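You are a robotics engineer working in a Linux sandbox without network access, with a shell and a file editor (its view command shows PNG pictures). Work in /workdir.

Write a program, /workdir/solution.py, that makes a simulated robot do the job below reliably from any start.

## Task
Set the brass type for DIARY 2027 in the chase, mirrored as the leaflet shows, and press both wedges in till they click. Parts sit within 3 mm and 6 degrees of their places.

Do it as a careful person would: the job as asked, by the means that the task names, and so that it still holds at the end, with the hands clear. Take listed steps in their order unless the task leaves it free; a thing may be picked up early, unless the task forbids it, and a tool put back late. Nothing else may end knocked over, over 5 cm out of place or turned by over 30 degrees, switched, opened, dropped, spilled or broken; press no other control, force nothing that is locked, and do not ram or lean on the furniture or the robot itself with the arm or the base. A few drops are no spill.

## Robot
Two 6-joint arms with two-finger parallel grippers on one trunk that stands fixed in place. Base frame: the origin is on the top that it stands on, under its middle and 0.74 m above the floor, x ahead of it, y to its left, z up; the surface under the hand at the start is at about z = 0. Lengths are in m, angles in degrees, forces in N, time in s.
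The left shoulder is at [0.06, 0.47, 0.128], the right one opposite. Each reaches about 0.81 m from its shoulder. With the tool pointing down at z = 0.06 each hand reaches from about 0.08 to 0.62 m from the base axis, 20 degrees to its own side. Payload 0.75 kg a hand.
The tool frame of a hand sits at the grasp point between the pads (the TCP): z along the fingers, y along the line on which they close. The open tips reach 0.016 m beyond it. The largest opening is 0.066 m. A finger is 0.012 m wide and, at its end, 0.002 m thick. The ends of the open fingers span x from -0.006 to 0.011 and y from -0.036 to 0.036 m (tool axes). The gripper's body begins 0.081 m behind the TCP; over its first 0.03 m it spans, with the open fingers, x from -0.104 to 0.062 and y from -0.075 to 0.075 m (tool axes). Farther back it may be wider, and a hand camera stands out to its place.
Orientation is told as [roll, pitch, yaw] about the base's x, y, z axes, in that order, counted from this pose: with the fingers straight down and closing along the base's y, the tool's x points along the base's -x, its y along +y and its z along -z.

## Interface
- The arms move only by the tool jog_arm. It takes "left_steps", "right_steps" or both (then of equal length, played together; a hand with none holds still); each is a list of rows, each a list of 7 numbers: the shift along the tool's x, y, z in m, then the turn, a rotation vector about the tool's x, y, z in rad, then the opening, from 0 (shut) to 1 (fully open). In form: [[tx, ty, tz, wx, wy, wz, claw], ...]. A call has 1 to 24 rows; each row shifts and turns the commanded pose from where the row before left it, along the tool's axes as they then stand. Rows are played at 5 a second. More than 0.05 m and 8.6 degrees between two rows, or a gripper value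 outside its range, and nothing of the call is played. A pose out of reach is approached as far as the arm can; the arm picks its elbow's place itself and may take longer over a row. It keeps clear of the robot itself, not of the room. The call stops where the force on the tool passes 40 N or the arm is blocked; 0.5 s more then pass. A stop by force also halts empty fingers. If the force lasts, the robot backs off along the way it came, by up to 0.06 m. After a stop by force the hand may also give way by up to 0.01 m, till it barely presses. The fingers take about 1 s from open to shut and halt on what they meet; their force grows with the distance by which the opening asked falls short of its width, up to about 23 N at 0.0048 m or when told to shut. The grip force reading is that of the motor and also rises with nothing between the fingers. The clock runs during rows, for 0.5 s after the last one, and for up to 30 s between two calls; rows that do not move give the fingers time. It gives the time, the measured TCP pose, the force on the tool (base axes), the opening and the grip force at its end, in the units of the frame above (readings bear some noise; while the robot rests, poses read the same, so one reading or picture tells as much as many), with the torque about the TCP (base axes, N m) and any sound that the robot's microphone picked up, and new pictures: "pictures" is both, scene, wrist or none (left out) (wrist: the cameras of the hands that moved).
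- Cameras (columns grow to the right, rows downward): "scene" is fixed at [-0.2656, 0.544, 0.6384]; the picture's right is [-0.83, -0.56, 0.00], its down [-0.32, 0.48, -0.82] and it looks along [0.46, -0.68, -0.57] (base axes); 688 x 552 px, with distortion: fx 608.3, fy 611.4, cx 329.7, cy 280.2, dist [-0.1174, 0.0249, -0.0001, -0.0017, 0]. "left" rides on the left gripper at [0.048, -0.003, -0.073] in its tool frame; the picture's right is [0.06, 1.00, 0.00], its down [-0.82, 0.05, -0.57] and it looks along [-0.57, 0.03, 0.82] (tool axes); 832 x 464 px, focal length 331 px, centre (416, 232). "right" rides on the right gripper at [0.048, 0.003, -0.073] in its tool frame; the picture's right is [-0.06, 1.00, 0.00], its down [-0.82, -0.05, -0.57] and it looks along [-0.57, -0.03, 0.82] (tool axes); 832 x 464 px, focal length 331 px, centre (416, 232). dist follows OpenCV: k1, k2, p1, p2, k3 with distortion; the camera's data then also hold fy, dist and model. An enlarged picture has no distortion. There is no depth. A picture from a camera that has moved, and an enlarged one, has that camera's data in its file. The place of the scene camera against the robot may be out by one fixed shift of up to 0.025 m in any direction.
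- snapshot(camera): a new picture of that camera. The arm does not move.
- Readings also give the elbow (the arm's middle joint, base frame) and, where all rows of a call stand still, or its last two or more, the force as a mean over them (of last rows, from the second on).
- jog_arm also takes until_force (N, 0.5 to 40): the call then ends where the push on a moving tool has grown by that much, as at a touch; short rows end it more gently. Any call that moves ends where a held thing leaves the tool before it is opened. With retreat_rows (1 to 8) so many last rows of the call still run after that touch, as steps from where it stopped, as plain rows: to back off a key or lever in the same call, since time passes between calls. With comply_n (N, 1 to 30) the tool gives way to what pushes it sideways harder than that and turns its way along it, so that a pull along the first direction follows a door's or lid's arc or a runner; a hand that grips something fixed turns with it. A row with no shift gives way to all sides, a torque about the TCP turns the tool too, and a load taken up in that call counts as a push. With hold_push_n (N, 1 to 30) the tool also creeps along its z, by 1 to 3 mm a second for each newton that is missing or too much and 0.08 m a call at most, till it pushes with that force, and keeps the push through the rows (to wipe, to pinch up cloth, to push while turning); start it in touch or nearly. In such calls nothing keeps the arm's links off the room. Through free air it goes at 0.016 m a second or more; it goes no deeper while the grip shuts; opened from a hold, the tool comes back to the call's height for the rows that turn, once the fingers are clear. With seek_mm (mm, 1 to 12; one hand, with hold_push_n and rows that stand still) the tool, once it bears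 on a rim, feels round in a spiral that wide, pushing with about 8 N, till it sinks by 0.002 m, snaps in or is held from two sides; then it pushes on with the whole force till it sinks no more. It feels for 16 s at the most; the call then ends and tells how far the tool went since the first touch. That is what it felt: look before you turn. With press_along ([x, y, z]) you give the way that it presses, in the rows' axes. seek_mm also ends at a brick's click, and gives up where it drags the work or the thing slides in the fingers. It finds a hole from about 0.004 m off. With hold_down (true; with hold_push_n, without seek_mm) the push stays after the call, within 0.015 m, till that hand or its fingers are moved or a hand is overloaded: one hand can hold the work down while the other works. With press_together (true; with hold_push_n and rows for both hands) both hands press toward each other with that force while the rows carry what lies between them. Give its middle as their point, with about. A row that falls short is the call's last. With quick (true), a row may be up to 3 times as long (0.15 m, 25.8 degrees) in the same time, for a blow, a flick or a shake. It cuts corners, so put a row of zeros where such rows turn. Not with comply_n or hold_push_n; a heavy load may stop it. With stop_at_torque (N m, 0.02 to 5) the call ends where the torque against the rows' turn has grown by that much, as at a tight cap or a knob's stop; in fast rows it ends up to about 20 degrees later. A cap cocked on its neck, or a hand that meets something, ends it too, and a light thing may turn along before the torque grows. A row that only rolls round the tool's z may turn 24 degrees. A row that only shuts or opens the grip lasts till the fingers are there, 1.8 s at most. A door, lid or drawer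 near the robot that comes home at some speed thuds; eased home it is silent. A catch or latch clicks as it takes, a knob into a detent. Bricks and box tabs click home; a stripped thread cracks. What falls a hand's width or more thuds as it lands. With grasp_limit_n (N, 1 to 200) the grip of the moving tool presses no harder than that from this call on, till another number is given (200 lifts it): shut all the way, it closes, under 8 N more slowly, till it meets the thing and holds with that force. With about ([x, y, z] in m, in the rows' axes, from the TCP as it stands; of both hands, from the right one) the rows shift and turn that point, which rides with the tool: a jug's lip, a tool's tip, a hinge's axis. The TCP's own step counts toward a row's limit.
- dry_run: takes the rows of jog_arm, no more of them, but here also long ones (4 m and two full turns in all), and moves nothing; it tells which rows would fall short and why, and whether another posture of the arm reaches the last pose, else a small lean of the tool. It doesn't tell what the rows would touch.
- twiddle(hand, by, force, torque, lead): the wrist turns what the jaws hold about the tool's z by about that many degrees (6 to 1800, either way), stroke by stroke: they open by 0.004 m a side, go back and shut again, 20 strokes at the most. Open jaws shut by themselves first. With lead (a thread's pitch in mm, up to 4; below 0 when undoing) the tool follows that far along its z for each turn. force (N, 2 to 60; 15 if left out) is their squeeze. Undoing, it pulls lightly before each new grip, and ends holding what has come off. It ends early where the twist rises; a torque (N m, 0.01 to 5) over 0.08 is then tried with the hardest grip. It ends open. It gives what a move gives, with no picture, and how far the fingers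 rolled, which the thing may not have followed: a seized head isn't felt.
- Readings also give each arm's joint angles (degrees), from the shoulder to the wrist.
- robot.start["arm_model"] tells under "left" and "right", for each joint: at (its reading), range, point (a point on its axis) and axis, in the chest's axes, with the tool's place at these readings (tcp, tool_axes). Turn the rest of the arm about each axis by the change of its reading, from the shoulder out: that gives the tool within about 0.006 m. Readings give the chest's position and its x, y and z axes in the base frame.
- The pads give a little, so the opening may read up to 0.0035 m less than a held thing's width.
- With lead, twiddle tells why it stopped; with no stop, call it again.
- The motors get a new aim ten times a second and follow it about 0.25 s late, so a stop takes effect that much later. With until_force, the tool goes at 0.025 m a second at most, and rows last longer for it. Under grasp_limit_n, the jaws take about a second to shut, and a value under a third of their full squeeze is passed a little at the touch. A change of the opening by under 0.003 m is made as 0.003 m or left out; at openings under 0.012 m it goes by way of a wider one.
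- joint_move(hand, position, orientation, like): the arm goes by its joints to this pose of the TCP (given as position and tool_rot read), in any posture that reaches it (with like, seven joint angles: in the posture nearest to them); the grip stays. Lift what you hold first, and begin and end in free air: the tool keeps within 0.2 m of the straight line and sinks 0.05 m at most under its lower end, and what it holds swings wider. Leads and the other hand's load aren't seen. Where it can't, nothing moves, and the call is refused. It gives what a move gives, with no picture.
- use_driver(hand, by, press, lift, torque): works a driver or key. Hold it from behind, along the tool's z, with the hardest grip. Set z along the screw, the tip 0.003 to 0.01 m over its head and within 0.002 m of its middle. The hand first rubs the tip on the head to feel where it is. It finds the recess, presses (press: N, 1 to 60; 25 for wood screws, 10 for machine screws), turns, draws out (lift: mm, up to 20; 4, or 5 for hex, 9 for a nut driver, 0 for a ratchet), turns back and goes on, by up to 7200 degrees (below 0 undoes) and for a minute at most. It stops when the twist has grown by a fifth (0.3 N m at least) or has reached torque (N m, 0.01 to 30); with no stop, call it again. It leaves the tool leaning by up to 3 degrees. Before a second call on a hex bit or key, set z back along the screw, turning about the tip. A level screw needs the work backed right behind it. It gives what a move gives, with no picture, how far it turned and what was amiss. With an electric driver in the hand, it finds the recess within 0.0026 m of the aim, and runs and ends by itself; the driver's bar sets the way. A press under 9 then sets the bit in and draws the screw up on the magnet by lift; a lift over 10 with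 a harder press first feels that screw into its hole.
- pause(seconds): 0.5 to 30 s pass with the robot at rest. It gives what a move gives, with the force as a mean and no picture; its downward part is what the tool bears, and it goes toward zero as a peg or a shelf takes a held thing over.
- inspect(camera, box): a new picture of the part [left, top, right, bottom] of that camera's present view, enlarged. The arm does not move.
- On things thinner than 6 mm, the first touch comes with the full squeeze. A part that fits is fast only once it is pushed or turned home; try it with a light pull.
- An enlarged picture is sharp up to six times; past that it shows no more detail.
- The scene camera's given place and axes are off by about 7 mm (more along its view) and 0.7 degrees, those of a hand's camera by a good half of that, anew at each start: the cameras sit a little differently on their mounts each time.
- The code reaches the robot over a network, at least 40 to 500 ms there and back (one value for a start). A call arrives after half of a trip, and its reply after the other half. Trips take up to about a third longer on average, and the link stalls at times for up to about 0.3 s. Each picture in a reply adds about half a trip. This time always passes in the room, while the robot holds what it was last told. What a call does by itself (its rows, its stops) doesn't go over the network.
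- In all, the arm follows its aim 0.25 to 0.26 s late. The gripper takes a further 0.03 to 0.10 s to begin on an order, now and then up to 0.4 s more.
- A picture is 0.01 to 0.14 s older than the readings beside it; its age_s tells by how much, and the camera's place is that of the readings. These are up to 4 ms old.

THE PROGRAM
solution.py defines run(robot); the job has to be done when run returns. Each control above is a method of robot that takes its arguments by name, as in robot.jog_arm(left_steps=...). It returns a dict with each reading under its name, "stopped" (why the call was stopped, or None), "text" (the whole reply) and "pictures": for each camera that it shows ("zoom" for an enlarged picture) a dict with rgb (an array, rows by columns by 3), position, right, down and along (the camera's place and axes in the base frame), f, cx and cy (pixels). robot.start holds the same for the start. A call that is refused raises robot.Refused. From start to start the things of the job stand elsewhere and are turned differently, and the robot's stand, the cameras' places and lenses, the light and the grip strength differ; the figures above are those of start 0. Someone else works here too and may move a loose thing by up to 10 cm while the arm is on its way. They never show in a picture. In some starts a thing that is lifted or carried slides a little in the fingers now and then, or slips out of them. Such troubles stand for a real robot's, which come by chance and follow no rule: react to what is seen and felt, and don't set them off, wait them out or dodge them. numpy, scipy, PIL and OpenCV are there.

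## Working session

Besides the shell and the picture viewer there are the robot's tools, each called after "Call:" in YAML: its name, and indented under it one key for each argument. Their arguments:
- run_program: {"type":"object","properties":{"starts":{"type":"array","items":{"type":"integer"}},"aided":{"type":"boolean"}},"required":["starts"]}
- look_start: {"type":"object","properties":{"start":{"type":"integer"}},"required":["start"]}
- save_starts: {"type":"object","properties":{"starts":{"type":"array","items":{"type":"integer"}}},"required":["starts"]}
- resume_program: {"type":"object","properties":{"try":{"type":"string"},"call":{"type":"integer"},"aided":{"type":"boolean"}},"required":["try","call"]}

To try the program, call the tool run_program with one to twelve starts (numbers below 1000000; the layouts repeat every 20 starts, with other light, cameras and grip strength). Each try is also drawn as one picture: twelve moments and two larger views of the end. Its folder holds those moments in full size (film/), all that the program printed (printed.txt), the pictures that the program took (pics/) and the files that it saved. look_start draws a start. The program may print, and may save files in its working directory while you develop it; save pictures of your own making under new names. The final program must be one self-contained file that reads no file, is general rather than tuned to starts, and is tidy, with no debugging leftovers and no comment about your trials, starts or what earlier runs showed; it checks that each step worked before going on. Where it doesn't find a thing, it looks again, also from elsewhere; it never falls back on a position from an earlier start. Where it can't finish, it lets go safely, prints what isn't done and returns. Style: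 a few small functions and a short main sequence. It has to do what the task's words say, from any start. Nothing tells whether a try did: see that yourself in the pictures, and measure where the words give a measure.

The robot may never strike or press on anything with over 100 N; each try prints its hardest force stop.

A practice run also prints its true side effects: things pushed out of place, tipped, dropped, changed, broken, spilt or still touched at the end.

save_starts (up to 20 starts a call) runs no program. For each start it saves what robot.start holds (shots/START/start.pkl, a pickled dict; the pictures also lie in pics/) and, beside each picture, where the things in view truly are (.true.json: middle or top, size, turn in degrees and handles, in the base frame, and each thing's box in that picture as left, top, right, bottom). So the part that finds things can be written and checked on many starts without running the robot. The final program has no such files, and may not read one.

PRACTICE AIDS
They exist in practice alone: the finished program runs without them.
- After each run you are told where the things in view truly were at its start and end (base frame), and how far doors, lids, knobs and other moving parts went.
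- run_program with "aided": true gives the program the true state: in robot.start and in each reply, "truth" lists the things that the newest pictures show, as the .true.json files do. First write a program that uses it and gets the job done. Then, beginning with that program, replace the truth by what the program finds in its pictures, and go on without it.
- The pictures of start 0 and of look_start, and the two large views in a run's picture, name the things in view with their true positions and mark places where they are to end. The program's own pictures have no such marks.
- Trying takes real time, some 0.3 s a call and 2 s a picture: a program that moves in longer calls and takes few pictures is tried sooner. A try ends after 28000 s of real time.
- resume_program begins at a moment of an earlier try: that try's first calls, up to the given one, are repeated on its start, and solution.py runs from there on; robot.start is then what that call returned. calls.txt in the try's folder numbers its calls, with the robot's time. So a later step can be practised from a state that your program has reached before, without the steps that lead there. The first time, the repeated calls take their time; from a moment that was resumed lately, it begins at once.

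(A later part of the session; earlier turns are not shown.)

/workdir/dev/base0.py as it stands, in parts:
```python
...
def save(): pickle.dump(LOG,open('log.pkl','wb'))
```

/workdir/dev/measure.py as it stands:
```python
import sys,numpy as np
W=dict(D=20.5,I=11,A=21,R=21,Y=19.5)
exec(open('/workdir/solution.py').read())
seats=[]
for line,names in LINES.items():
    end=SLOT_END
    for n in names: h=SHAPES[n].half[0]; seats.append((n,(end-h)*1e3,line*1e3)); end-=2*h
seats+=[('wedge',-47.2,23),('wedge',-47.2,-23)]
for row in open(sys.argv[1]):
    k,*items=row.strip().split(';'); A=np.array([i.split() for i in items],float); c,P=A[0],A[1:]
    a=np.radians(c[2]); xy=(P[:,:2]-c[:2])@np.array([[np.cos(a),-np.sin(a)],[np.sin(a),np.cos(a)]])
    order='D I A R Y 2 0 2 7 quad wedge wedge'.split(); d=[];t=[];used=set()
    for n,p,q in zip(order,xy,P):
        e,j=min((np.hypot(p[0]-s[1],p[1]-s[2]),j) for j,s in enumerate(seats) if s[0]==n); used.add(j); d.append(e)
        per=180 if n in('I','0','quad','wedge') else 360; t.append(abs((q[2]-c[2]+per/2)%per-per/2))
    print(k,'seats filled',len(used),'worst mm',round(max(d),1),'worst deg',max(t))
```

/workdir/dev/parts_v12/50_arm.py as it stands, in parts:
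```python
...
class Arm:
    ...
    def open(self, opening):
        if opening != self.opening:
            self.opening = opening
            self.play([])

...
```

Call:
run_program:
  starts: [180,181,182,183,184,185,186,187,188,189,190,191]

```text
start 180: the program ran to its end; ended at 930 s after 477 calls; force stops 0; side effects: none; picture: runs/038_start180/film.png
truly, at the start (base frame, m): type chase middle [0.165, 0.041, 0.01], turned 154.0 degrees; type letter d middle [0.142, 0.193, 0.012], turned 141.0 degrees; type letter i middle [0.241, 0.145, 0.012], turned -159.0 degrees; type letter a middle [0.406, 0.082, 0.012], turned 103.0 degrees; type letter r middle [0.32, 0.261, 0.02], turned -29.0 degrees; type letter y middle [0.293, 0.15, 0.012], turned 55.0 degrees; type figure two middle [0.151, -0.158, 0.012], turned -175.0 degrees; type figure nought middle [0.288, 0.029, 0.012], turned 162.0 degrees; type figure two middle [0.15, -0.094, 0.012], turned -176.0 degrees; type figure seven middle [0.094, -0.215, 0.012], turned -7.0 degrees; blank quad middle [0.35, -0.024, 0.01], turned -87.0 degrees; locking wedge middle [0.343, 0.109, 0.007], turned -22.0 degrees; locking wedge middle [0.43, -0.147, 0.007], turned 10.0 degrees; leaflet middle [0.579, 0.023, 0.133], turned -84.0 degrees; figure galley middle [0.325, -0.18, 0.007], turned -90.0 degrees; type figure six middle [0.287, -0.116, 0.02], turned -90.0 degrees
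truly, at the end (base frame, m): type chase middle [0.165, 0.041, 0.01], turned 154.0 degrees; type letter d middle [0.115, 0.04, 0.022], turned 154.0 degrees; type letter i middle [0.13, 0.033, 0.022], turned -26.0 degrees; type letter a middle [0.144, 0.026, 0.022], turned 154.0 degrees; type letter r middle [0.163, 0.017, 0.022], turned 154.0 degrees; type letter y middle [0.181, 0.008, 0.022], turned 154.0 degrees; type figure two middle [0.165, 0.067, 0.022], turned 154.0 degrees; type figure nought middle [0.149, 0.074, 0.022], turned 154.0 degrees; type figure two middle [0.134, 0.082, 0.022], turned 154.0 degrees; type figure seven middle [0.181, 0.059, 0.022], turned 154.0 degrees; blank quad middle [0.2, 0.05, 0.02], turned 155.0 degrees; locking wedge middle [0.217, 0.041, 0.023], turned 154.0 degrees; locking wedge middle [0.197, 0.0, 0.023], turned -26.0 degrees; type letter p middle [0.292, 0.403, 0.02], turned -80.0 degrees; letter galley middle [0.339, 0.327, 0.007], turned -83.0 degrees; type letter e middle [0.37, 0.303, 0.02], turned -82.0 degrees

start 181: the program ran to its end; ended at 1171 s after 612 calls; force stops 0; side effects: none; picture: runs/038_start181/film.png
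truly, at the start (base frame, m): type chase middle [0.219, -0.014, 0.01], turned -85.0 degrees; type letter d middle [0.109, 0.178, 0.012], turned -61.0 degrees; type letter i middle [0.156, 0.106, 0.012], turned -54.0 degrees; type letter a middle [0.175, 0.156, 0.012], turned 79.0 degrees; type letter r middle [0.321, 0.003, 0.012], turned 32.0 degrees; type letter y middle [0.318, 0.167, 0.02], turned -74.0 degrees; type figure two middle [0.166, -0.269, 0.012], turned -62.0 degrees; type figure nought middle [0.313, -0.13, 0.02], turned -72.0 degrees; type figure two middle [0.173, -0.394, 0.012], turned 120.0 degrees; type figure seven middle [0.345, -0.057, 0.012], turned 159.0 degrees; blank quad middle [0.34, -0.421, 0.01], turned -105.0 degrees; locking wedge middle [0.223, 0.165, 0.007], turned -19.0 degrees; locking wedge middle [0.367, 0.028, 0.007], turned -83.0 degrees; type letter e middle [0.386, 0.194, 0.02], turned -98.0 degrees; letter galley middle [0.363, 0.225, 0.007], turned -100.0 degrees; type figure six middle [0.264, -0.172, 0.02], turned -88.0 degrees
truly, at the end (base frame, m): type chase middle [0.22, -0.015, 0.01], turned -85.0 degrees; type letter d middle [0.247, -0.056, 0.022], turned -85.0 degrees; type letter i middle [0.245, -0.041, 0.022], turned -85.0 degrees; type letter a middle [0.244, -0.025, 0.022], turned -85.0 degrees; type letter r middle [0.242, -0.004, 0.022], turned -85.0 degrees; type letter y middle [0.24, 0.017, 0.022], turned -85.0 degrees; type figure two middle [0.201, -0.063, 0.022], turned -85.0 degrees; type figure nought middle [0.199, -0.045, 0.022], turned -85.0 degrees; type figure two middle [0.198, -0.028, 0.022], turned -85.0 degrees; type figure seven middle [0.196, -0.01, 0.022], turned -85.0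 degrees; blank quad middle [0.194, 0.011, 0.02], turned 95.0 degrees; locking wedge middle [0.238, 0.035, 0.023], turned 95.0 degrees; locking wedge middle [0.192, 0.03, 0.023], turned -85.0 degrees; type letter p middle [0.339, 0.311, 0.02], turned -97.0 degrees; figure galley middle [0.304, -0.235, 0.007], turned -88.0 degrees; letter galley middle [0.363, 0.225, 0.007], turned -100.0 degrees
Trouble: the right arm did not get there: stopped in row 8 (right hand): the held thing left the tool; the commanded pose is now the measured one
Trouble: the right arm did not get there: stopped in row 8 (right hand): the held thing left the tool; the commanded pose is now the measured one

start 182: the program ran to its end; ended at 1022 s after 520 calls; force stops 0; side effects: none; picture: runs/038_start182/film.png
truly, at the start (base frame, m): type chase middle [0.254, 0.128, 0.01], turned -88.0 degrees; type letter d middle [0.216, 0.51, 0.012], turned -43.0 degrees; type letter i middle [0.361, 0.447, 0.02], turned -121.0 degrees; type letter a middle [0.378, 0.518, 0.012], turned -41.0 degrees; type letter r middle [0.551, 0.4, 0.012], turned -152.0 degrees; type letter y middle [0.363, 0.398, 0.02], turned 83.0 degrees; type figure two middle [0.452, 0.027, 0.012], turned 149.0 degrees; type figure nought middle [0.241, 0.0, 0.016], turned 42.0 degrees; type figure two middle [0.449, -0.031, 0.012], turned 129.0 degrees; type figure seven middle [0.16, -0.083, 0.012], turned -152.0 degrees; blank quad middle [0.327, -0.032, 0.018], turned -172.0 degrees; locking wedge middle [0.42, 0.086, 0.007], turned -145.0 degrees; locking wedge middle [0.36, 0.112, 0.007], turned -13.0 degrees; type letter e middle [0.341, 0.321, 0.02], turned -91.0 degrees; letter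 galley middle [0.314, 0.349, 0.007], turned -93.0 degrees; type letter p middle [0.28, 0.432, 0.02], turned -90.0 degrees
truly, at the end (base frame, m): type chase middle [0.254, 0.128, 0.01], turned -88.0 degrees; type letter d middle [0.279, 0.085, 0.022], turned -88.0 degrees; type letter i middle [0.278, 0.101, 0.022], turned 92.0 degrees; type letter a middle [0.278, 0.117, 0.022], turned -88.0 degrees; type letter r middle [0.277, 0.137, 0.022], turned -88.0 degrees; type letter y middle [0.276, 0.158, 0.022], turned -88.0 degrees; type figure two middle [0.233, 0.081, 0.022], turned -88.0 degrees; type figure nought middle [0.233, 0.098, 0.022], turned -88.0 degrees; type figure two middle [0.232, 0.116, 0.022], turned -88.0 degrees; type figure seven middle [0.231, 0.133, 0.022], turned -88.0 degrees; blank quad middle [0.23, 0.154, 0.02], turned -88.0 degrees; locking wedge middle [0.275, 0.176, 0.023], turned 92.0 degrees; locking wedge middle [0.229, 0.174, 0.023], turned 93.0 degrees; type letter p middle [0.28, 0.432, 0.02], turned -90.0 degrees; letter galley middle [0.314, 0.349, 0.007], turned -93.0 degrees; type letter e middle [0.341, 0.321, 0.02], turned -91.0 degrees

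start 183: the program ran to its end; ended at 1036 s after 530 calls; force stops 0; side effects: none; picture: runs/038_start183/film.png
truly, at the start (base frame, m): type chase middle [0.236, 0.064, 0.01], turned -75.0 degrees; type letter d middle [0.409, 0.027, 0.012], turned 176.0 degrees; type letter i middle [0.097, 0.08, 0.012], turned -121.0 degrees; type letter a middle [0.297, 0.226, 0.02], turned -172.0 degrees; type letter r middle [0.073, 0.346, 0.012], turned -179.0 degrees; type letter y middle [0.371, 0.238, 0.02], turned -2.0 degrees; type figure two middle [0.449, -0.051, 0.012], turned 98.0 degrees; type figure nought middle [0.192, -0.073, 0.012], turned 58.0 degrees; type figure two middle [0.348, -0.361, 0.012], turned -32.0 degrees; type figure seven middle [0.332, -0.282, 0.02], turned -104.0 degrees; blank quad middle [0.446, -0.137, 0.01], turned -84.0 degrees; locking wedge middle [0.452, 0.302, 0.007], turned 10.0 degrees; locking wedge middle [0.367, 0.119, 0.007], turned -57.0 degrees; type letter e middle [0.35, 0.274, 0.02], turned -90.0 degrees; type figure six middle [0.287, -0.116, 0.02], turned -90.0 degrees; figure galley middle [0.325, -0.18, 0.007], turned -90.0 degrees
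truly, at the end (base frame, m): type chase middle [0.236, 0.064, 0.01], turned -75.0 degrees; type letter d middle [0.27, 0.027, 0.022], turned -75.0 degrees; type letter i middle [0.266, 0.043, 0.022], turned 105.0 degrees; type letter a middle [0.261, 0.058, 0.022], turned -75.0 degrees; type letter r middle [0.256, 0.078, 0.022], turned -75.0 degrees; type letter y middle [0.25, 0.098, 0.022], turned -75.0 degrees; type figure two middle [0.216, 0.047, 0.022], turned -74.0 degrees; type figure nought middle [0.221, 0.03, 0.022], turned 105.0 degrees; type figure two middle [0.225, 0.013, 0.022], turned -75.0 degrees; type figure seven middle [0.211, 0.064, 0.022], turned -74.0 degrees; blank quad middle [0.206, 0.084, 0.02], turned -74.0 degrees; locking wedge middle [0.245, 0.115, 0.023], turned -75.0 degrees; locking wedge middle [0.201, 0.103, 0.023], turned -74.0 degrees; type letter p middle [0.287, 0.384, 0.02], turned -89.0 degrees; letter galley middle [0.323, 0.302, 0.007], turned -91.0 degrees; type letter e middle [0.35, 0.274, 0.02], turned -90.0 degrees

start 184: the program ran to its end; ended at 1070 s after 477 calls; force stops 0; side effects: none; picture: runs/038_start184/film.png
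truly, at the start (base frame, m): type chase middle [0.158, 0.027, 0.01], turned 164.0 degrees; type letter d middle [0.224, 0.138, 0.012], turned 85.0 degrees; type letter i middle [0.185, 0.172, 0.012], turned 160.0 degrees; type letter a middle [0.139, 0.231, 0.012], turned -120.0 degrees; type letter r middle [0.24, 0.245, 0.02], turned 153.0 degrees; type letter y middle [0.284, 0.145, 0.012], turned -84.0 degrees; type figure two middle [0.137, -0.111, 0.012], turned 161.0 degrees; type figure nought middle [0.291, -0.155, 0.02], turned 113.0 degrees; type figure two middle [0.35, 0.144, 0.012], turned -84.0 degrees; type figure seven middle [0.289, -0.001, 0.012], turned -173.0 degrees; blank quad middle [0.387, 0.029, 0.01], turned 72.0 degrees; locking wedge middle [0.286, 0.071, 0.007], turned -107.0 degrees; locking wedge middle [0.402, -0.137, 0.007], turned 71.0 degrees; type figure six middle [0.237, -0.116, 0.02], turned -90.0 degrees; figure galley middle [0.275, -0.18, 0.007], turned -90.0 degrees; leaflet middle [0.547, 0.129, 0.133], turned -92.0 degrees
truly, at the end (base frame, m): type chase middle [0.158, 0.027, 0.01], turned 164.0 degrees; type letter d middle [0.109, 0.018, 0.022], turned 164.0 degrees; type letter i middle [0.124, 0.013, 0.022], turned 164.0 degrees; type letter a middle [0.14, 0.008, 0.022], turned 164.0 degrees; type letter r middle [0.16, 0.003, 0.022], turned 164.0 degrees; type letter y middle [0.18, -0.003, 0.022], turned 164.0 degrees; type figure two middle [0.12, 0.062, 0.022], turned 164.0 degrees; type figure nought middle [0.137, 0.057, 0.022], turned -16.0 degrees; type figure two middle [0.154, 0.052, 0.022], turned 164.0 degrees; type figure seven middle [0.171, 0.047, 0.022], turned 164.0 degrees; blank quad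 middle [0.191, 0.042, 0.02], turned -16.0 degrees; locking wedge middle [0.21, 0.036, 0.023], turned -17.0 degrees; locking wedge middle [0.197, -0.008, 0.023], turned -16.0 degrees; type letter p middle [0.237, 0.412, 0.02], turned -74.0 degrees; letter galley middle [0.293, 0.342, 0.007], turned -77.0 degrees; type letter e middle [0.326, 0.322, 0.02], turned -76.0 degrees

start 185: the program ran to its end; ended at 1062 s after 557 calls; force stops 0; side effects: none; picture: runs/038_start185/film.png
truly, at the start (base frame, m): type chase middle [0.31, 0.015, 0.01], turned -90.0 degrees; type letter d middle [0.18, 0.046, 0.012], turned 35.0 degrees; type letter i middle [0.328, 0.402, 0.02], turned 38.0 degrees; type letter a middle [0.383, 0.131, 0.012], turned 104.0 degrees; type letter r middle [0.488, -0.019, 0.012], turned 25.0 degrees; type letter y middle [0.406, 0.007, 0.012], turned 86.0 degrees; type figure two middle [0.16, -0.064, 0.012], turned -81.0 degrees; type figure nought middle [0.498, -0.264, 0.012], turned -25.0 degrees; type figure two middle [0.436, -0.055, 0.012], turned 15.0 degrees; type figure seven middle [0.169, -0.127, 0.012], turned 152.0 degrees; blank quad middle [0.416, -0.189, 0.018], turned -76.0 degrees; locking wedge middle [0.468, 0.05, 0.007], turned 45.0 degrees; locking wedge middle [0.49, -0.161, 0.007], turned -110.0 degrees; type figure six middle [0.337, -0.166, 0.02], turned -90.0 degrees; figure galley middle [0.375, -0.23, 0.007], turned -90.0 degrees; type letter e middle [0.342, 0.275, 0.02], turned -93.0 degrees
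truly, at the end (base frame, m): type chase middle [0.31, 0.015, 0.01], turned -90.0 degrees; type letter d middle [0.333, -0.029, 0.022], turned -90.0 degrees; type letter i middle [0.333, -0.013, 0.022], turned 90.0 degrees; type letter a middle [0.333, 0.003, 0.022], turned -90.0 degrees; type letter r middle [0.333, 0.024, 0.022], turned -90.0 degrees; type letter y middle [0.333, 0.044, 0.022], turned -90.0 degrees; type figure two middle [0.287, -0.031, 0.022], turned -90.0 degrees; type figure nought middle [0.287, -0.013, 0.022], turned -90.0 degrees; type figure two middle [0.287, 0.004, 0.022], turned -90.0 degrees; type figure seven middle [0.287, 0.022, 0.022], turned -90.0 degrees; blank quad middle [0.287, 0.043, 0.02], turned -90.0 degrees; locking wedge middle [0.287, 0.062, 0.023], turned -90.0 degrees; locking wedge middle [0.333, 0.062, 0.023], turned 90.0 degrees; type letter p middle [0.284, 0.388, 0.02], turned -92.0 degrees; letter galley middle [0.316, 0.304, 0.007], turned -95.0 degrees; type letter e middle [0.342, 0.275, 0.02], turned -93.0 degrees

start 186: the program ran to its end; ended at 1209 s after 568 calls; force stops 1, the hardest at 40 N; side effects: none; picture: runs/038_start186/film.png
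truly, at the start (base frame, m): type chase middle [0.352, 0.042, 0.01], turned -173.0 degrees; type letter i middle [0.281, 0.329, 0.006], turned 109.0 degrees; type letter a middle [0.5, 0.163, 0.012], turned 161.0 degrees; type letter r middle [0.431, 0.472, 0.012], turned 104.0 degrees; type letter y middle [0.268, 0.44, 0.012], turned -88.0 degrees; type figure two middle [0.21, -0.188, 0.012], turned 64.0 degrees; type figure nought middle [0.489, -0.124, 0.012], turned 120.0 degrees; type figure two middle [0.18, -0.093, 0.012], turned -142.0 degrees; type figure seven middle [0.209, -0.043, 0.012], turned -47.0 degrees; blank quad middle [0.442, -0.315, 0.018], turned 35.0 degrees; locking wedge middle [0.358, -0.085, 0.007], turned -49.0 degrees; locking wedge middle [0.208, 0.086, 0.007], turned 1.0 degrees; type letter e middle [0.403, 0.233, 0.02], turned -89.0 degrees; letter galley middle [0.375, 0.26, 0.007], turned -90.0 degrees; type letter p middle [0.337, 0.341, 0.02], turned -87.0 degrees; type figure six middle [0.368, -0.199, 0.02], turned -84.0 degrees
truly, at the end (base frame, m): type chase middle [0.352, 0.042, 0.01], turned -173.0 degrees; type letter d middle [0.311, 0.014, 0.022], turned -173.0 degrees; type letter i middle [0.327, 0.016, 0.022], turned -173.0 degrees; type letter a middle [0.343, 0.018, 0.022], turned -173.0 degrees; type letter r middle [0.363, 0.02, 0.022], turned -173.0 degrees; type letter y middle [0.384, 0.023, 0.022], turned -173.0 degrees; type figure two middle [0.339, 0.063, 0.022], turned -173.0 degrees; type figure nought middle [0.321, 0.062, 0.022], turned 7.0 degrees; type figure two middle [0.304, 0.06, 0.022], turned -173.0 degrees; type figure seven middle [0.356, 0.065, 0.022], turned -173.0 degrees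; blank quad middle [0.377, 0.068, 0.02], turned -173.0 degrees; locking wedge middle [0.402, 0.025, 0.023], turned -173.0 degrees; locking wedge middle [0.396, 0.07, 0.023], turned -173.0 degrees; type letter p middle [0.337, 0.341, 0.02], turned -87.0 degrees; letter galley middle [0.375, 0.26, 0.007], turned -90.0 degrees; figure galley middle [0.412, -0.259, 0.007], turned -84.0 degrees
Trouble: the left arm did not get there: stopped in row 3 (left hand): the force on the tool passed its limit at 40 N (the readings are from after the stop); the commanded pose is now the measured one

start 187: the program ran to its end; ended at 1043 s after 528 calls; force stops 0; side effects: none; picture: runs/038_start187/film.png
truly, at the start (base frame, m): type chase middle [0.198, -0.096, 0.01], turned -94.0 degrees; type letter d middle [0.376, -0.001, 0.012], turned -173.0 degrees; type letter i middle [0.299, -0.002, 0.012], turned 74.0 degrees; type letter a middle [0.105, 0.013, 0.012], turned 27.0 degrees; type letter r middle [0.34, -0.143, 0.012], turned -139.0 degrees; type letter y middle [0.165, 0.114, 0.012], turned 21.0 degrees; type figure two middle [0.089, -0.156, 0.012], turned -53.0 degrees; type figure nought middle [0.234, -0.458, 0.012], turned -65.0 degrees; type figure two middle [0.043, -0.341, 0.012], turned 28.0 degrees; type figure seven middle [0.031, -0.193, 0.012], turned 174.0 degrees; blank quad middle [0.365, -0.508, 0.01], turned 21.0 degrees; locking wedge middle [0.394, 0.077, 0.007], turned -83.0 degrees; locking wedge middle [0.4, -0.122, 0.007], turned 40.0 degrees; figure galley middle [0.294, -0.322, 0.007], turned -95.0 degrees; type letter p middle [0.237, 0.241, 0.02], turned -87.0 degrees; type figure six middle [0.261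, -0.255, 0.02], turned -95.0 degrees
truly, at the end (base frame, m): type chase middle [0.198, -0.096, 0.01], turned -95.0 degrees; type letter d middle [0.217, -0.142, 0.022], turned -95.0 degrees; type letter i middle [0.218, -0.126, 0.022], turned 85.0 degrees; type letter a middle [0.22, -0.11, 0.022], turned -95.0 degrees; type letter r middle [0.221, -0.089, 0.022], turned -94.0 degrees; type letter y middle [0.223, -0.068, 0.022], turned -94.0 degrees; type figure two middle [0.171, -0.14, 0.022], turned -95.0 degrees; type figure nought middle [0.172, -0.122, 0.022], turned 85.0 degrees; type figure two middle [0.174, -0.105, 0.022], turned -95.0 degrees; type figure seven middle [0.175, -0.087, 0.022], turned -95.0 degrees; blank quad middle [0.177, -0.067, 0.02], turned 85.0 degrees; locking wedge middle [0.225, -0.05, 0.023], turned 86.0 degrees; locking wedge middle [0.179, -0.047, 0.023], turned 85.0 degrees; figure galley middle [0.294, -0.322, 0.007], turned -95.0 degrees; type figure six middle [0.261, -0.255, 0.02], turned -95.0 degrees; type letter p middle [0.237, 0.241, 0.02], turned -87.0 degrees
Trouble: the right arm did not get there: out of reach

start 188: the program ran to its end; ended at 1092 s after 519 calls; force stops 0; side effects: none; picture: runs/038_start188/film.png
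truly, at the start (base frame, m): type chase middle [0.168, 0.085, 0.01], turned 26.0 degrees; type letter d middle [0.44, 0.006, 0.012], turned -128.0 degrees; type letter i middle [0.427, 0.204, 0.006], turned 13.0 degrees; type letter a middle [0.351, 0.225, 0.02], turned -9.0 degrees; type letter r middle [0.338, 0.488, 0.012], turned 67.0 degrees; type letter y middle [0.565, 0.289, 0.012], turned 120.0 degrees; type figure two middle [0.463, -0.046, 0.012], turned -15.0 degrees; type figure nought middle [0.228, -0.184, 0.02], turned -98.0 degrees; type figure two middle [0.308, 0.0, 0.012], turned -63.0 degrees; type figure seven middle [0.425, -0.213, 0.012], turned 138.0 degrees; blank quad middle [0.275, -0.218, 0.018], turned -54.0 degrees; locking wedge middle [0.156, 0.224, 0.007], turned -40.0 degrees; locking wedge middle [0.305, 0.145, 0.007], turned -145.0 degrees; type letter e middle [0.353, 0.283, 0.02], turned -89.0 degrees; type figure six middle [0.226, -0.139, 0.02], turned -74.0 degrees; letter galley middle [0.325, 0.31, 0.007], turned -90.0 degrees
truly, at the end (base frame, m): type chase middle [0.168, 0.085, 0.01], turned 26.0 degrees; type letter d middle [0.197, 0.125, 0.022], turned 26.0 degrees; type letter i middle [0.183, 0.118, 0.022], turned -154.0 degrees; type letter a middle [0.169, 0.111, 0.022], turned 26.0 degrees; type letter r middle [0.15, 0.102, 0.022], turned 26.0 degrees; type letter y middle [0.131, 0.093, 0.022], turned 26.0 degrees; type figure two middle [0.187, 0.069, 0.022], turned 26.0 degrees; type figure nought middle [0.203, 0.076, 0.022], turned 26.0 degrees; type figure two middle [0.219, 0.084, 0.022], turned 26.0 degrees; type figure seven middle [0.172, 0.061, 0.022], turned 26.0 degrees; blank quad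 middle [0.153, 0.052, 0.02], turned -154.0 degrees; locking wedge middle [0.135, 0.044, 0.023], turned 26.0 degrees; locking wedge middle [0.115, 0.085, 0.023], turned 25.0 degrees; type letter p middle [0.287, 0.391, 0.02], turned -87.0 degrees; letter galley middle [0.325, 0.31, 0.007], turned -90.0 degrees; type letter e middle [0.353, 0.283, 0.02], turned -89.0 degrees

start 189: the program ran to its end; ended at 1007 s after 504 calls; force stops 0; side effects: none; picture: runs/038_start189/film.png
truly, at the start (base frame, m): type chase middle [0.26, -0.035, 0.01], turned -90.0 degrees; type letter d middle [0.275, 0.13, 0.02], turned 93.0 degrees; type letter i middle [0.199, -0.14, 0.012], turned 62.0 degrees; type letter a middle [0.207, 0.263, 0.012], turned -179.0 degrees; type letter r middle [0.137, 0.01, 0.012], turned 164.0 degrees; type letter y middle [0.346, 0.239, 0.02], turned -50.0 degrees; type figure two middle [0.143, -0.346, 0.012], turned 63.0 degrees; type figure nought middle [0.384, -0.088, 0.012], turned -14.0 degrees; type figure two middle [0.436, -0.07, 0.012], turned 50.0 degrees; type figure seven middle [0.361, 0.002, 0.012], turned -40.0 degrees; locking wedge middle [0.439, 0.13, 0.007], turned 3.0 degrees; locking wedge middle [0.434, -0.199, 0.007], turned 155.0 degrees; type figure six middle [0.287, -0.216, 0.02], turned -90.0 degrees; type letter e middle [0.353, 0.183, 0.02], turned -89.0 degrees; figure galley middle [0.325, -0.28, 0.007], turned -90.0 degrees; letter galley middle [0.325, 0.21, 0.007], turned -90.0 degrees
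truly, at the end (base frame, m): type chase middle [0.26, -0.035, 0.01], turned -90.0 degrees; type letter d middle [0.283, -0.079, 0.022], turned -90.0 degrees; type letter i middle [0.283, -0.063, 0.022], turned 90.0 degrees; type letter a middle [0.283, -0.047, 0.022], turned -90.0 degrees; type letter r middle [0.283, -0.026, 0.022], turned -90.0 degrees; type letter y middle [0.283, -0.006, 0.022], turned -90.0 degrees; type figure two middle [0.237, -0.081, 0.022], turned -90.0 degrees; type figure nought middle [0.237, -0.063, 0.022], turned -90.0 degrees; type figure two middle [0.237, -0.046, 0.022], turned -90.0 degrees; type figure seven middle [0.237, -0.028, 0.022], turned -90.0 degrees; blank quad middle [0.237, -0.008, 0.02], turned 90.0 degrees; locking wedge middle [0.283, 0.012, 0.023], turned 89.0 degrees; locking wedge middle [0.237, 0.012, 0.023], turned -90.0 degrees; type letter p middle [0.287, 0.291, 0.02], turned -87.0 degrees; figure galley middle [0.325, -0.28, 0.007], turned -90.0 degrees; type figure six middle [0.287, -0.216, 0.02], turned -90.0 degrees
Trouble: the R does not lie as it did

start 190: the program ran to its end; ended at 1232 s after 574 calls; force stops 0; side effects: none; picture: runs/038_start190/film.png
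truly, at the start (base frame, m): type chase middle [0.21, -0.035, 0.01], turned -90.0 degrees; type letter d middle [0.036, 0.12, 0.012], turned 40.0 degrees; type letter i middle [0.397, 0.099, 0.012], turned -44.0 degrees; type letter a middle [0.242, 0.163, 0.02], turned 13.0 degrees; type letter r middle [0.418, 0.21, 0.012], turned 13.0 degrees; type letter y middle [0.088, 0.066, 0.012], turned -120.0 degrees; type figure two middle [0.271, -0.214, 0.02], turned -100.0 degrees; type figure nought middle [0.313, -0.13, 0.012], turned 115.0 degrees; type figure two middle [0.051, -0.197, 0.012], turned 128.0 degrees; type figure seven middle [0.072, -0.075, 0.012], turned 9.0 degrees; blank quad middle [0.317, -0.459, 0.01], turned 49.0 degrees; locking wedge middle [0.357, -0.014, 0.007], turned -63.0 degrees; locking wedge middle [0.082, -0.021, 0.007], turned -94.0 degrees; type figure six middle [0.244, -0.261, 0.02], turned -76.0 degrees; figure galley middle [0.297, -0.313, 0.007], turned -76.0 degrees; leaflet middle [0.546, -0.079, 0.133], turned -94.0 degrees
truly, at the end (base frame, m): type chase middle [0.21, -0.035, 0.01], turned -90.0 degrees; type letter d middle [0.233, -0.08, 0.022], turned -90.0 degrees; type letter i middle [0.233, -0.064, 0.022], turned -90.0 degrees; type letter a middle [0.233, -0.048, 0.022], turned -90.0 degrees; type letter r middle [0.233, -0.027, 0.022], turned -90.0 degrees; type letter y middle [0.233, -0.006, 0.022], turned -90.0 degrees; type figure two middle [0.187, -0.081, 0.022], turned -90.0 degrees; type figure nought middle [0.187, -0.064, 0.022], turned -90.0 degrees; type figure two middle [0.187, -0.046, 0.022], turned -90.0 degrees; type figure seven middle [0.187, -0.029, 0.022], turned -90.0 degrees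; blank quad middle [0.187, -0.008, 0.02], turned -90.0 degrees; locking wedge middle [0.187, 0.012, 0.023], turned 90.0 degrees; locking wedge middle [0.233, 0.012, 0.023], turned 89.0 degrees; type letter p middle [0.229, 0.304, 0.02], turned -85.0 degrees; figure galley middle [0.297, -0.313, 0.007], turned -76.0 degrees; type figure six middle [0.244, -0.261, 0.02], turned -76.0 degrees

start 191: the program ran to its end; ended at 1069 s after 483 calls; force stops 0; side effects: none; picture: runs/038_start191/film.png
truly, at the start (base frame, m): type chase middle [0.187, 0.049, 0.01], turned -128.0 degrees; type letter d middle [0.491, 0.27, 0.012], turned -6.0 degrees; type letter i middle [0.479, 0.099, 0.012], turned 2.0 degrees; type letter a middle [0.246, 0.24, 0.012], turned -136.0 degrees; type letter r middle [0.471, 0.192, 0.012], turned -150.0 degrees; type letter y middle [0.32, 0.188, 0.012], turned -179.0 degrees; type figure two middle [0.325, 0.072, 0.012], turned 145.0 degrees; type figure nought middle [0.374, 0.046, 0.012], turned -128.0 degrees; type figure two middle [0.42, -0.029, 0.02], turned -153.0 degrees; type figure seven middle [0.145, -0.184, 0.012], turned -85.0 degrees; blank quad middle [0.254, -0.146, 0.01], turned 88.0 degrees; locking wedge middle [0.526, 0.381, 0.007], turned 69.0 degrees; locking wedge middle [0.496, -0.156, 0.007], turned -120.0 degrees; type figure six middle [0.337, -0.066, 0.02], turned -90.0 degrees; figure galley middle [0.375, -0.13, 0.007], turned -90.0 degrees; type letter e middle [0.403, 0.333, 0.02], turned -89.0 degrees
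truly, at the end (base frame, m): type chase middle [0.187, 0.049, 0.01], turned -128.0 degrees; type letter d middle [0.178, 0.0, 0.022], turned -128.0 degrees; type letter i middle [0.188, 0.013, 0.022], turned 52.0 degrees; type letter a middle [0.198, 0.025, 0.022], turned -128.0 degrees; type letter r middle [0.211, 0.042, 0.022], turned -128.0 degrees; type letter y middle [0.223, 0.058, 0.022], turned -128.0 degrees; type figure two middle [0.162, 0.055, 0.022], turned -128.0 degrees; type figure nought middle [0.152, 0.041, 0.022], turned -128.0 degrees; type figure two middle [0.14, 0.027, 0.022], turned -128.0 degrees; type figure seven middle [0.174, 0.069, 0.022], turned -128.0 degrees; blank quad middle [0.186, 0.085, 0.02], turned -128.0 degrees; locking wedge middle [0.234, 0.072, 0.023], turned 52.0 degrees; locking wedge middle [0.198, 0.1, 0.023], turned 52.0 degrees; type letter p middle [0.337, 0.441, 0.02], turned -87.0 degrees; letter galley middle [0.375, 0.36, 0.007], turned -90.0 degrees; type letter e middle [0.403, 0.333, 0.02], turned -89.0 degrees
```

```bash
cd /workdir && cat > /tmp/m38.txt <<'E'
180;165 41 154;115 40 154;130 33 -26;144 26 154;163 17 154;181 8 154;165 67 154;149 74 154;134 82 154;181 59 154;200 50 155;217 41 154;197 0 -26
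181;220 -15 -85;247 -56 -85;245 -41 -85;244 -25 -85;242 -4 -85;240 17 -85;201 -63 -85;199 -45 -85;198 -28 -85;196 -10 -85;194 11 95;238 35 95;192 30 -85
182;254 128 -88;279 85 -88;278 101 92;278 117 -88;277 137 -88;276 158 -88;233 81 -88;233 98 -88;232 116 -88;231 133 -88;230 154 -88;275 176 92;229 174 93
183;236 64 -75;270 27 -75;266 43 105;261 58 -75;256 78 -75;250 98 -75;216 47 -74;221 30 105;225 13 -75;211 64 -74;206 84 -74;245 115 -75;201 103 -74
184;158 27 164;109 18 164;124 13 164;140 8 164;160 3 164;180 -3 164;120 62 164;137 57 -16;154 52 164;171 47 164;191 42 -16;210 36 -17;197 -8 -16
185;310 15 -90;333 -29 -90;333 -13 90;333 3 -90;333 24 -90;333 44 -90;287 -31 -90;287 -13 -90;287 4 -90;287 22 -90;287 43 -90;287 62 -90;333 62 90
186;352 42 -173;311 14 -173;327 16 -173;343 18 -173;363 20 -173;384 23 -173;339 63 -173;321 62 7;304 60 -173;356 65 -173;377 68 -173;402 25 -173;396 70 -173
187;198 -96 -95;217 -142 -95;218 -126 85;220 -110 -95;221 -89 -94;223 -68 -94;171 -140 -95;172 -122 85;174 -105 -95;175 -87 -95;177 -67 85;225 -50 86;179 -47 85
188;168 85 26;197 125 26;183 118 -154;169 111 26;150 102 26;131 93 26;187 69 26;203 76 26;219 84 26;172 61 26;153 52 -154;135 44 26;115 85 25
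189;260 -35 -90;283 -79 -90;283 -63 90;283 -47 -90;283 -26 -90;283 -6 -90;237 -81 -90;237 -63 -90;237 -46 -90;237 -28 -90;237 -8 90;283 12 89;237 12 -90
190;210 -35 -90;233 -80 -90;233 -64 -90;233 -48 -90;233 -27 -90;233 -6 -90;187 -81 -90;187 -64 -90;187 -46 -90;187 -29 -90;187 -8 -90;187 12 90;233 12 89
191;187 49 -128;178 0 -128;188 13 52;198 25 -128;211 42 -128;223 58 -128;162 55 -128;152 41 -128;140 27 -128;174 69 -128;186 85 -128;234 72 52;198 100 52
E
python dev/measure.py /tmp/m38.txt; grep -n -B7 -A4 joint_move runs/038_start186/calls.txt | cut -d- -f2- | tail -14 | tr '\n' '|'; echo; tail -1 runs/038_start186/calls.txt; cmp solution.py dev/final_v2.py && echo final
```

```text
180 seats filled 12 worst mm 1.9 worst deg 1.0
181 seats filled 12 worst mm 1.5 worst deg 0.0
182 seats filled 12 worst mm 2.5 worst deg 1.0
183 seats filled 12 worst mm 2.1 worst deg 1.0
184 seats filled 12 worst mm 1.5 worst deg 1.0
185 seats filled 12 worst mm 1.5 worst deg 0.0
186 seats filled 12 worst mm 1.6 worst deg 0.0
187 seats filled 12 worst mm 2.0 worst deg 1.0
188 seats filled 12 worst mm 1.4 worst deg 1.0
189 seats filled 12 worst mm 2.0 worst deg 1.0
190 seats filled 12 worst mm 2.3 worst deg 1.0
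191 seats filled 12 worst mm 1.2 worst deg 0.0
8 23.3 s jog_arm|-|498 1076.0 s jog_arm|499 1077.3 s jog_arm|500 1078.7 s jog_arm|501 1080.0 s jog_arm|502 1081.3 s jog_arm|503 1082.6 s jog_arm|504 1083.8 s jog_arm|505:505 1084.8 s joint_move|506 1087.1 s jog_arm|507 1089.0 s jog_arm|508 1092.3 s jog_arm|509 1095.6 s jog_arm|
568 1208.6 s jog_arm
final
```

```bash
cd /workdir && python - <<'E'
from PIL import Image, ImageDraw
import glob,re
fs=sorted(glob.glob('runs/038_start186/pics/*_zoom.png'))
calls=[l.split() for l in open('runs/038_start186/calls.txt') if l[0].isdigit()]
ins=[c for c in calls if c[-1]=='inspect']
print(len(fs),len(ins))
k=max(i for i,c in enumerate(ins) if int(c[0])<505)
print([(c[0],c[1],c[-1][0]) for c in calls if 488<=int(c[0])<=530])
idx=[k-1,k,k+1,k+2,k+3,len(fs)-1]
W,H=416,232
im=Image.new('RGB',(W*3,H*2))
for i,j in enumerate(idx):
    a=Image.open(fs[j]).convert('RGB'); a.thumbnail((W,H)); ImageDraw.Draw(a).text((4,4),'call '+ins[j][0],fill=(255,255,0))
    im.paste(a,((i%3)*W,(i//3)*H))
im.save('/tmp/s186.png')
E
```

```text
155 155
[('488', '1059.7', 'j'), ('489', '1062.0', 'j'), ('490', '1062.2', 'i'), ('491', '1064.2', 'j'), ('492', '1069.5', 'j'), ('493', '1069.7', 'i'), ('494', '1071.4', 'j'), ('495', '1071.5', 'i'), ('496', '1073.0', 'j'), ('497', '1074.7', 'j'), ('498', '1076.0', 'j'), ('499', '1077.3', 'j'), ('500', '1078.7', 'j'), ('501', '1080.0', 'j'), ('502', '1081.3', 'j'), ('503', '1082.6', 'j'), ('504', '1083.8', 'j'), ('505', '1084.8', 'j'), ('506', '1087.1', 'j'), ('507', '1089.0', 'j'), ('508', '1092.3', 'j'), ('509', '1095.6', 'j'), ('510', '1095.9', 'i'), ('511', '1098.3', 'j'), ('512', '1101.7', 'j'), ('513', '1105.0', 'j'), ('514', '1105.2', 'i'), ('515', '1106.8', 'j'), ('516', '1107.0', 'i'), ('517', '1108.5', 'j'),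 ('518', '1110.4', 'j'), ('519', '1111.7', 'j'), ('520', '1113.0', 'j'), ('521', '1114.3', 'j'), ('522', '1115.6', 'j'), ('523', '1116.9', 'j'), ('524', '1118.4', 'j'), ('525', '1120.8', 'j'), ('526', '1124.0', 'j'), ('527', '1124.2', 'i'), ('528', '1124.7', 'i'), ('529', '1130.0', 'j'), ('530', '1134.0', 'j')]
```

View /tmp/s186.png

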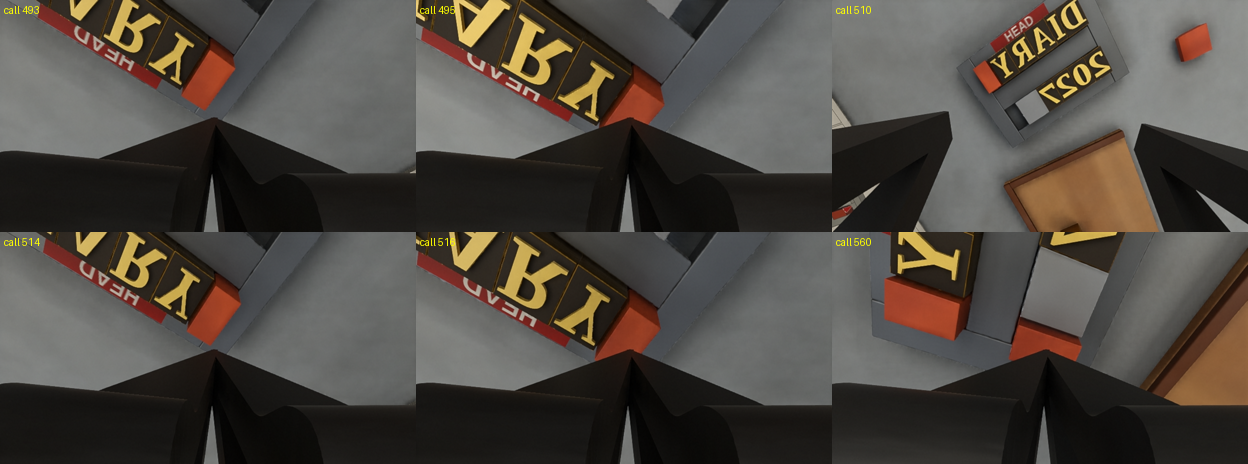

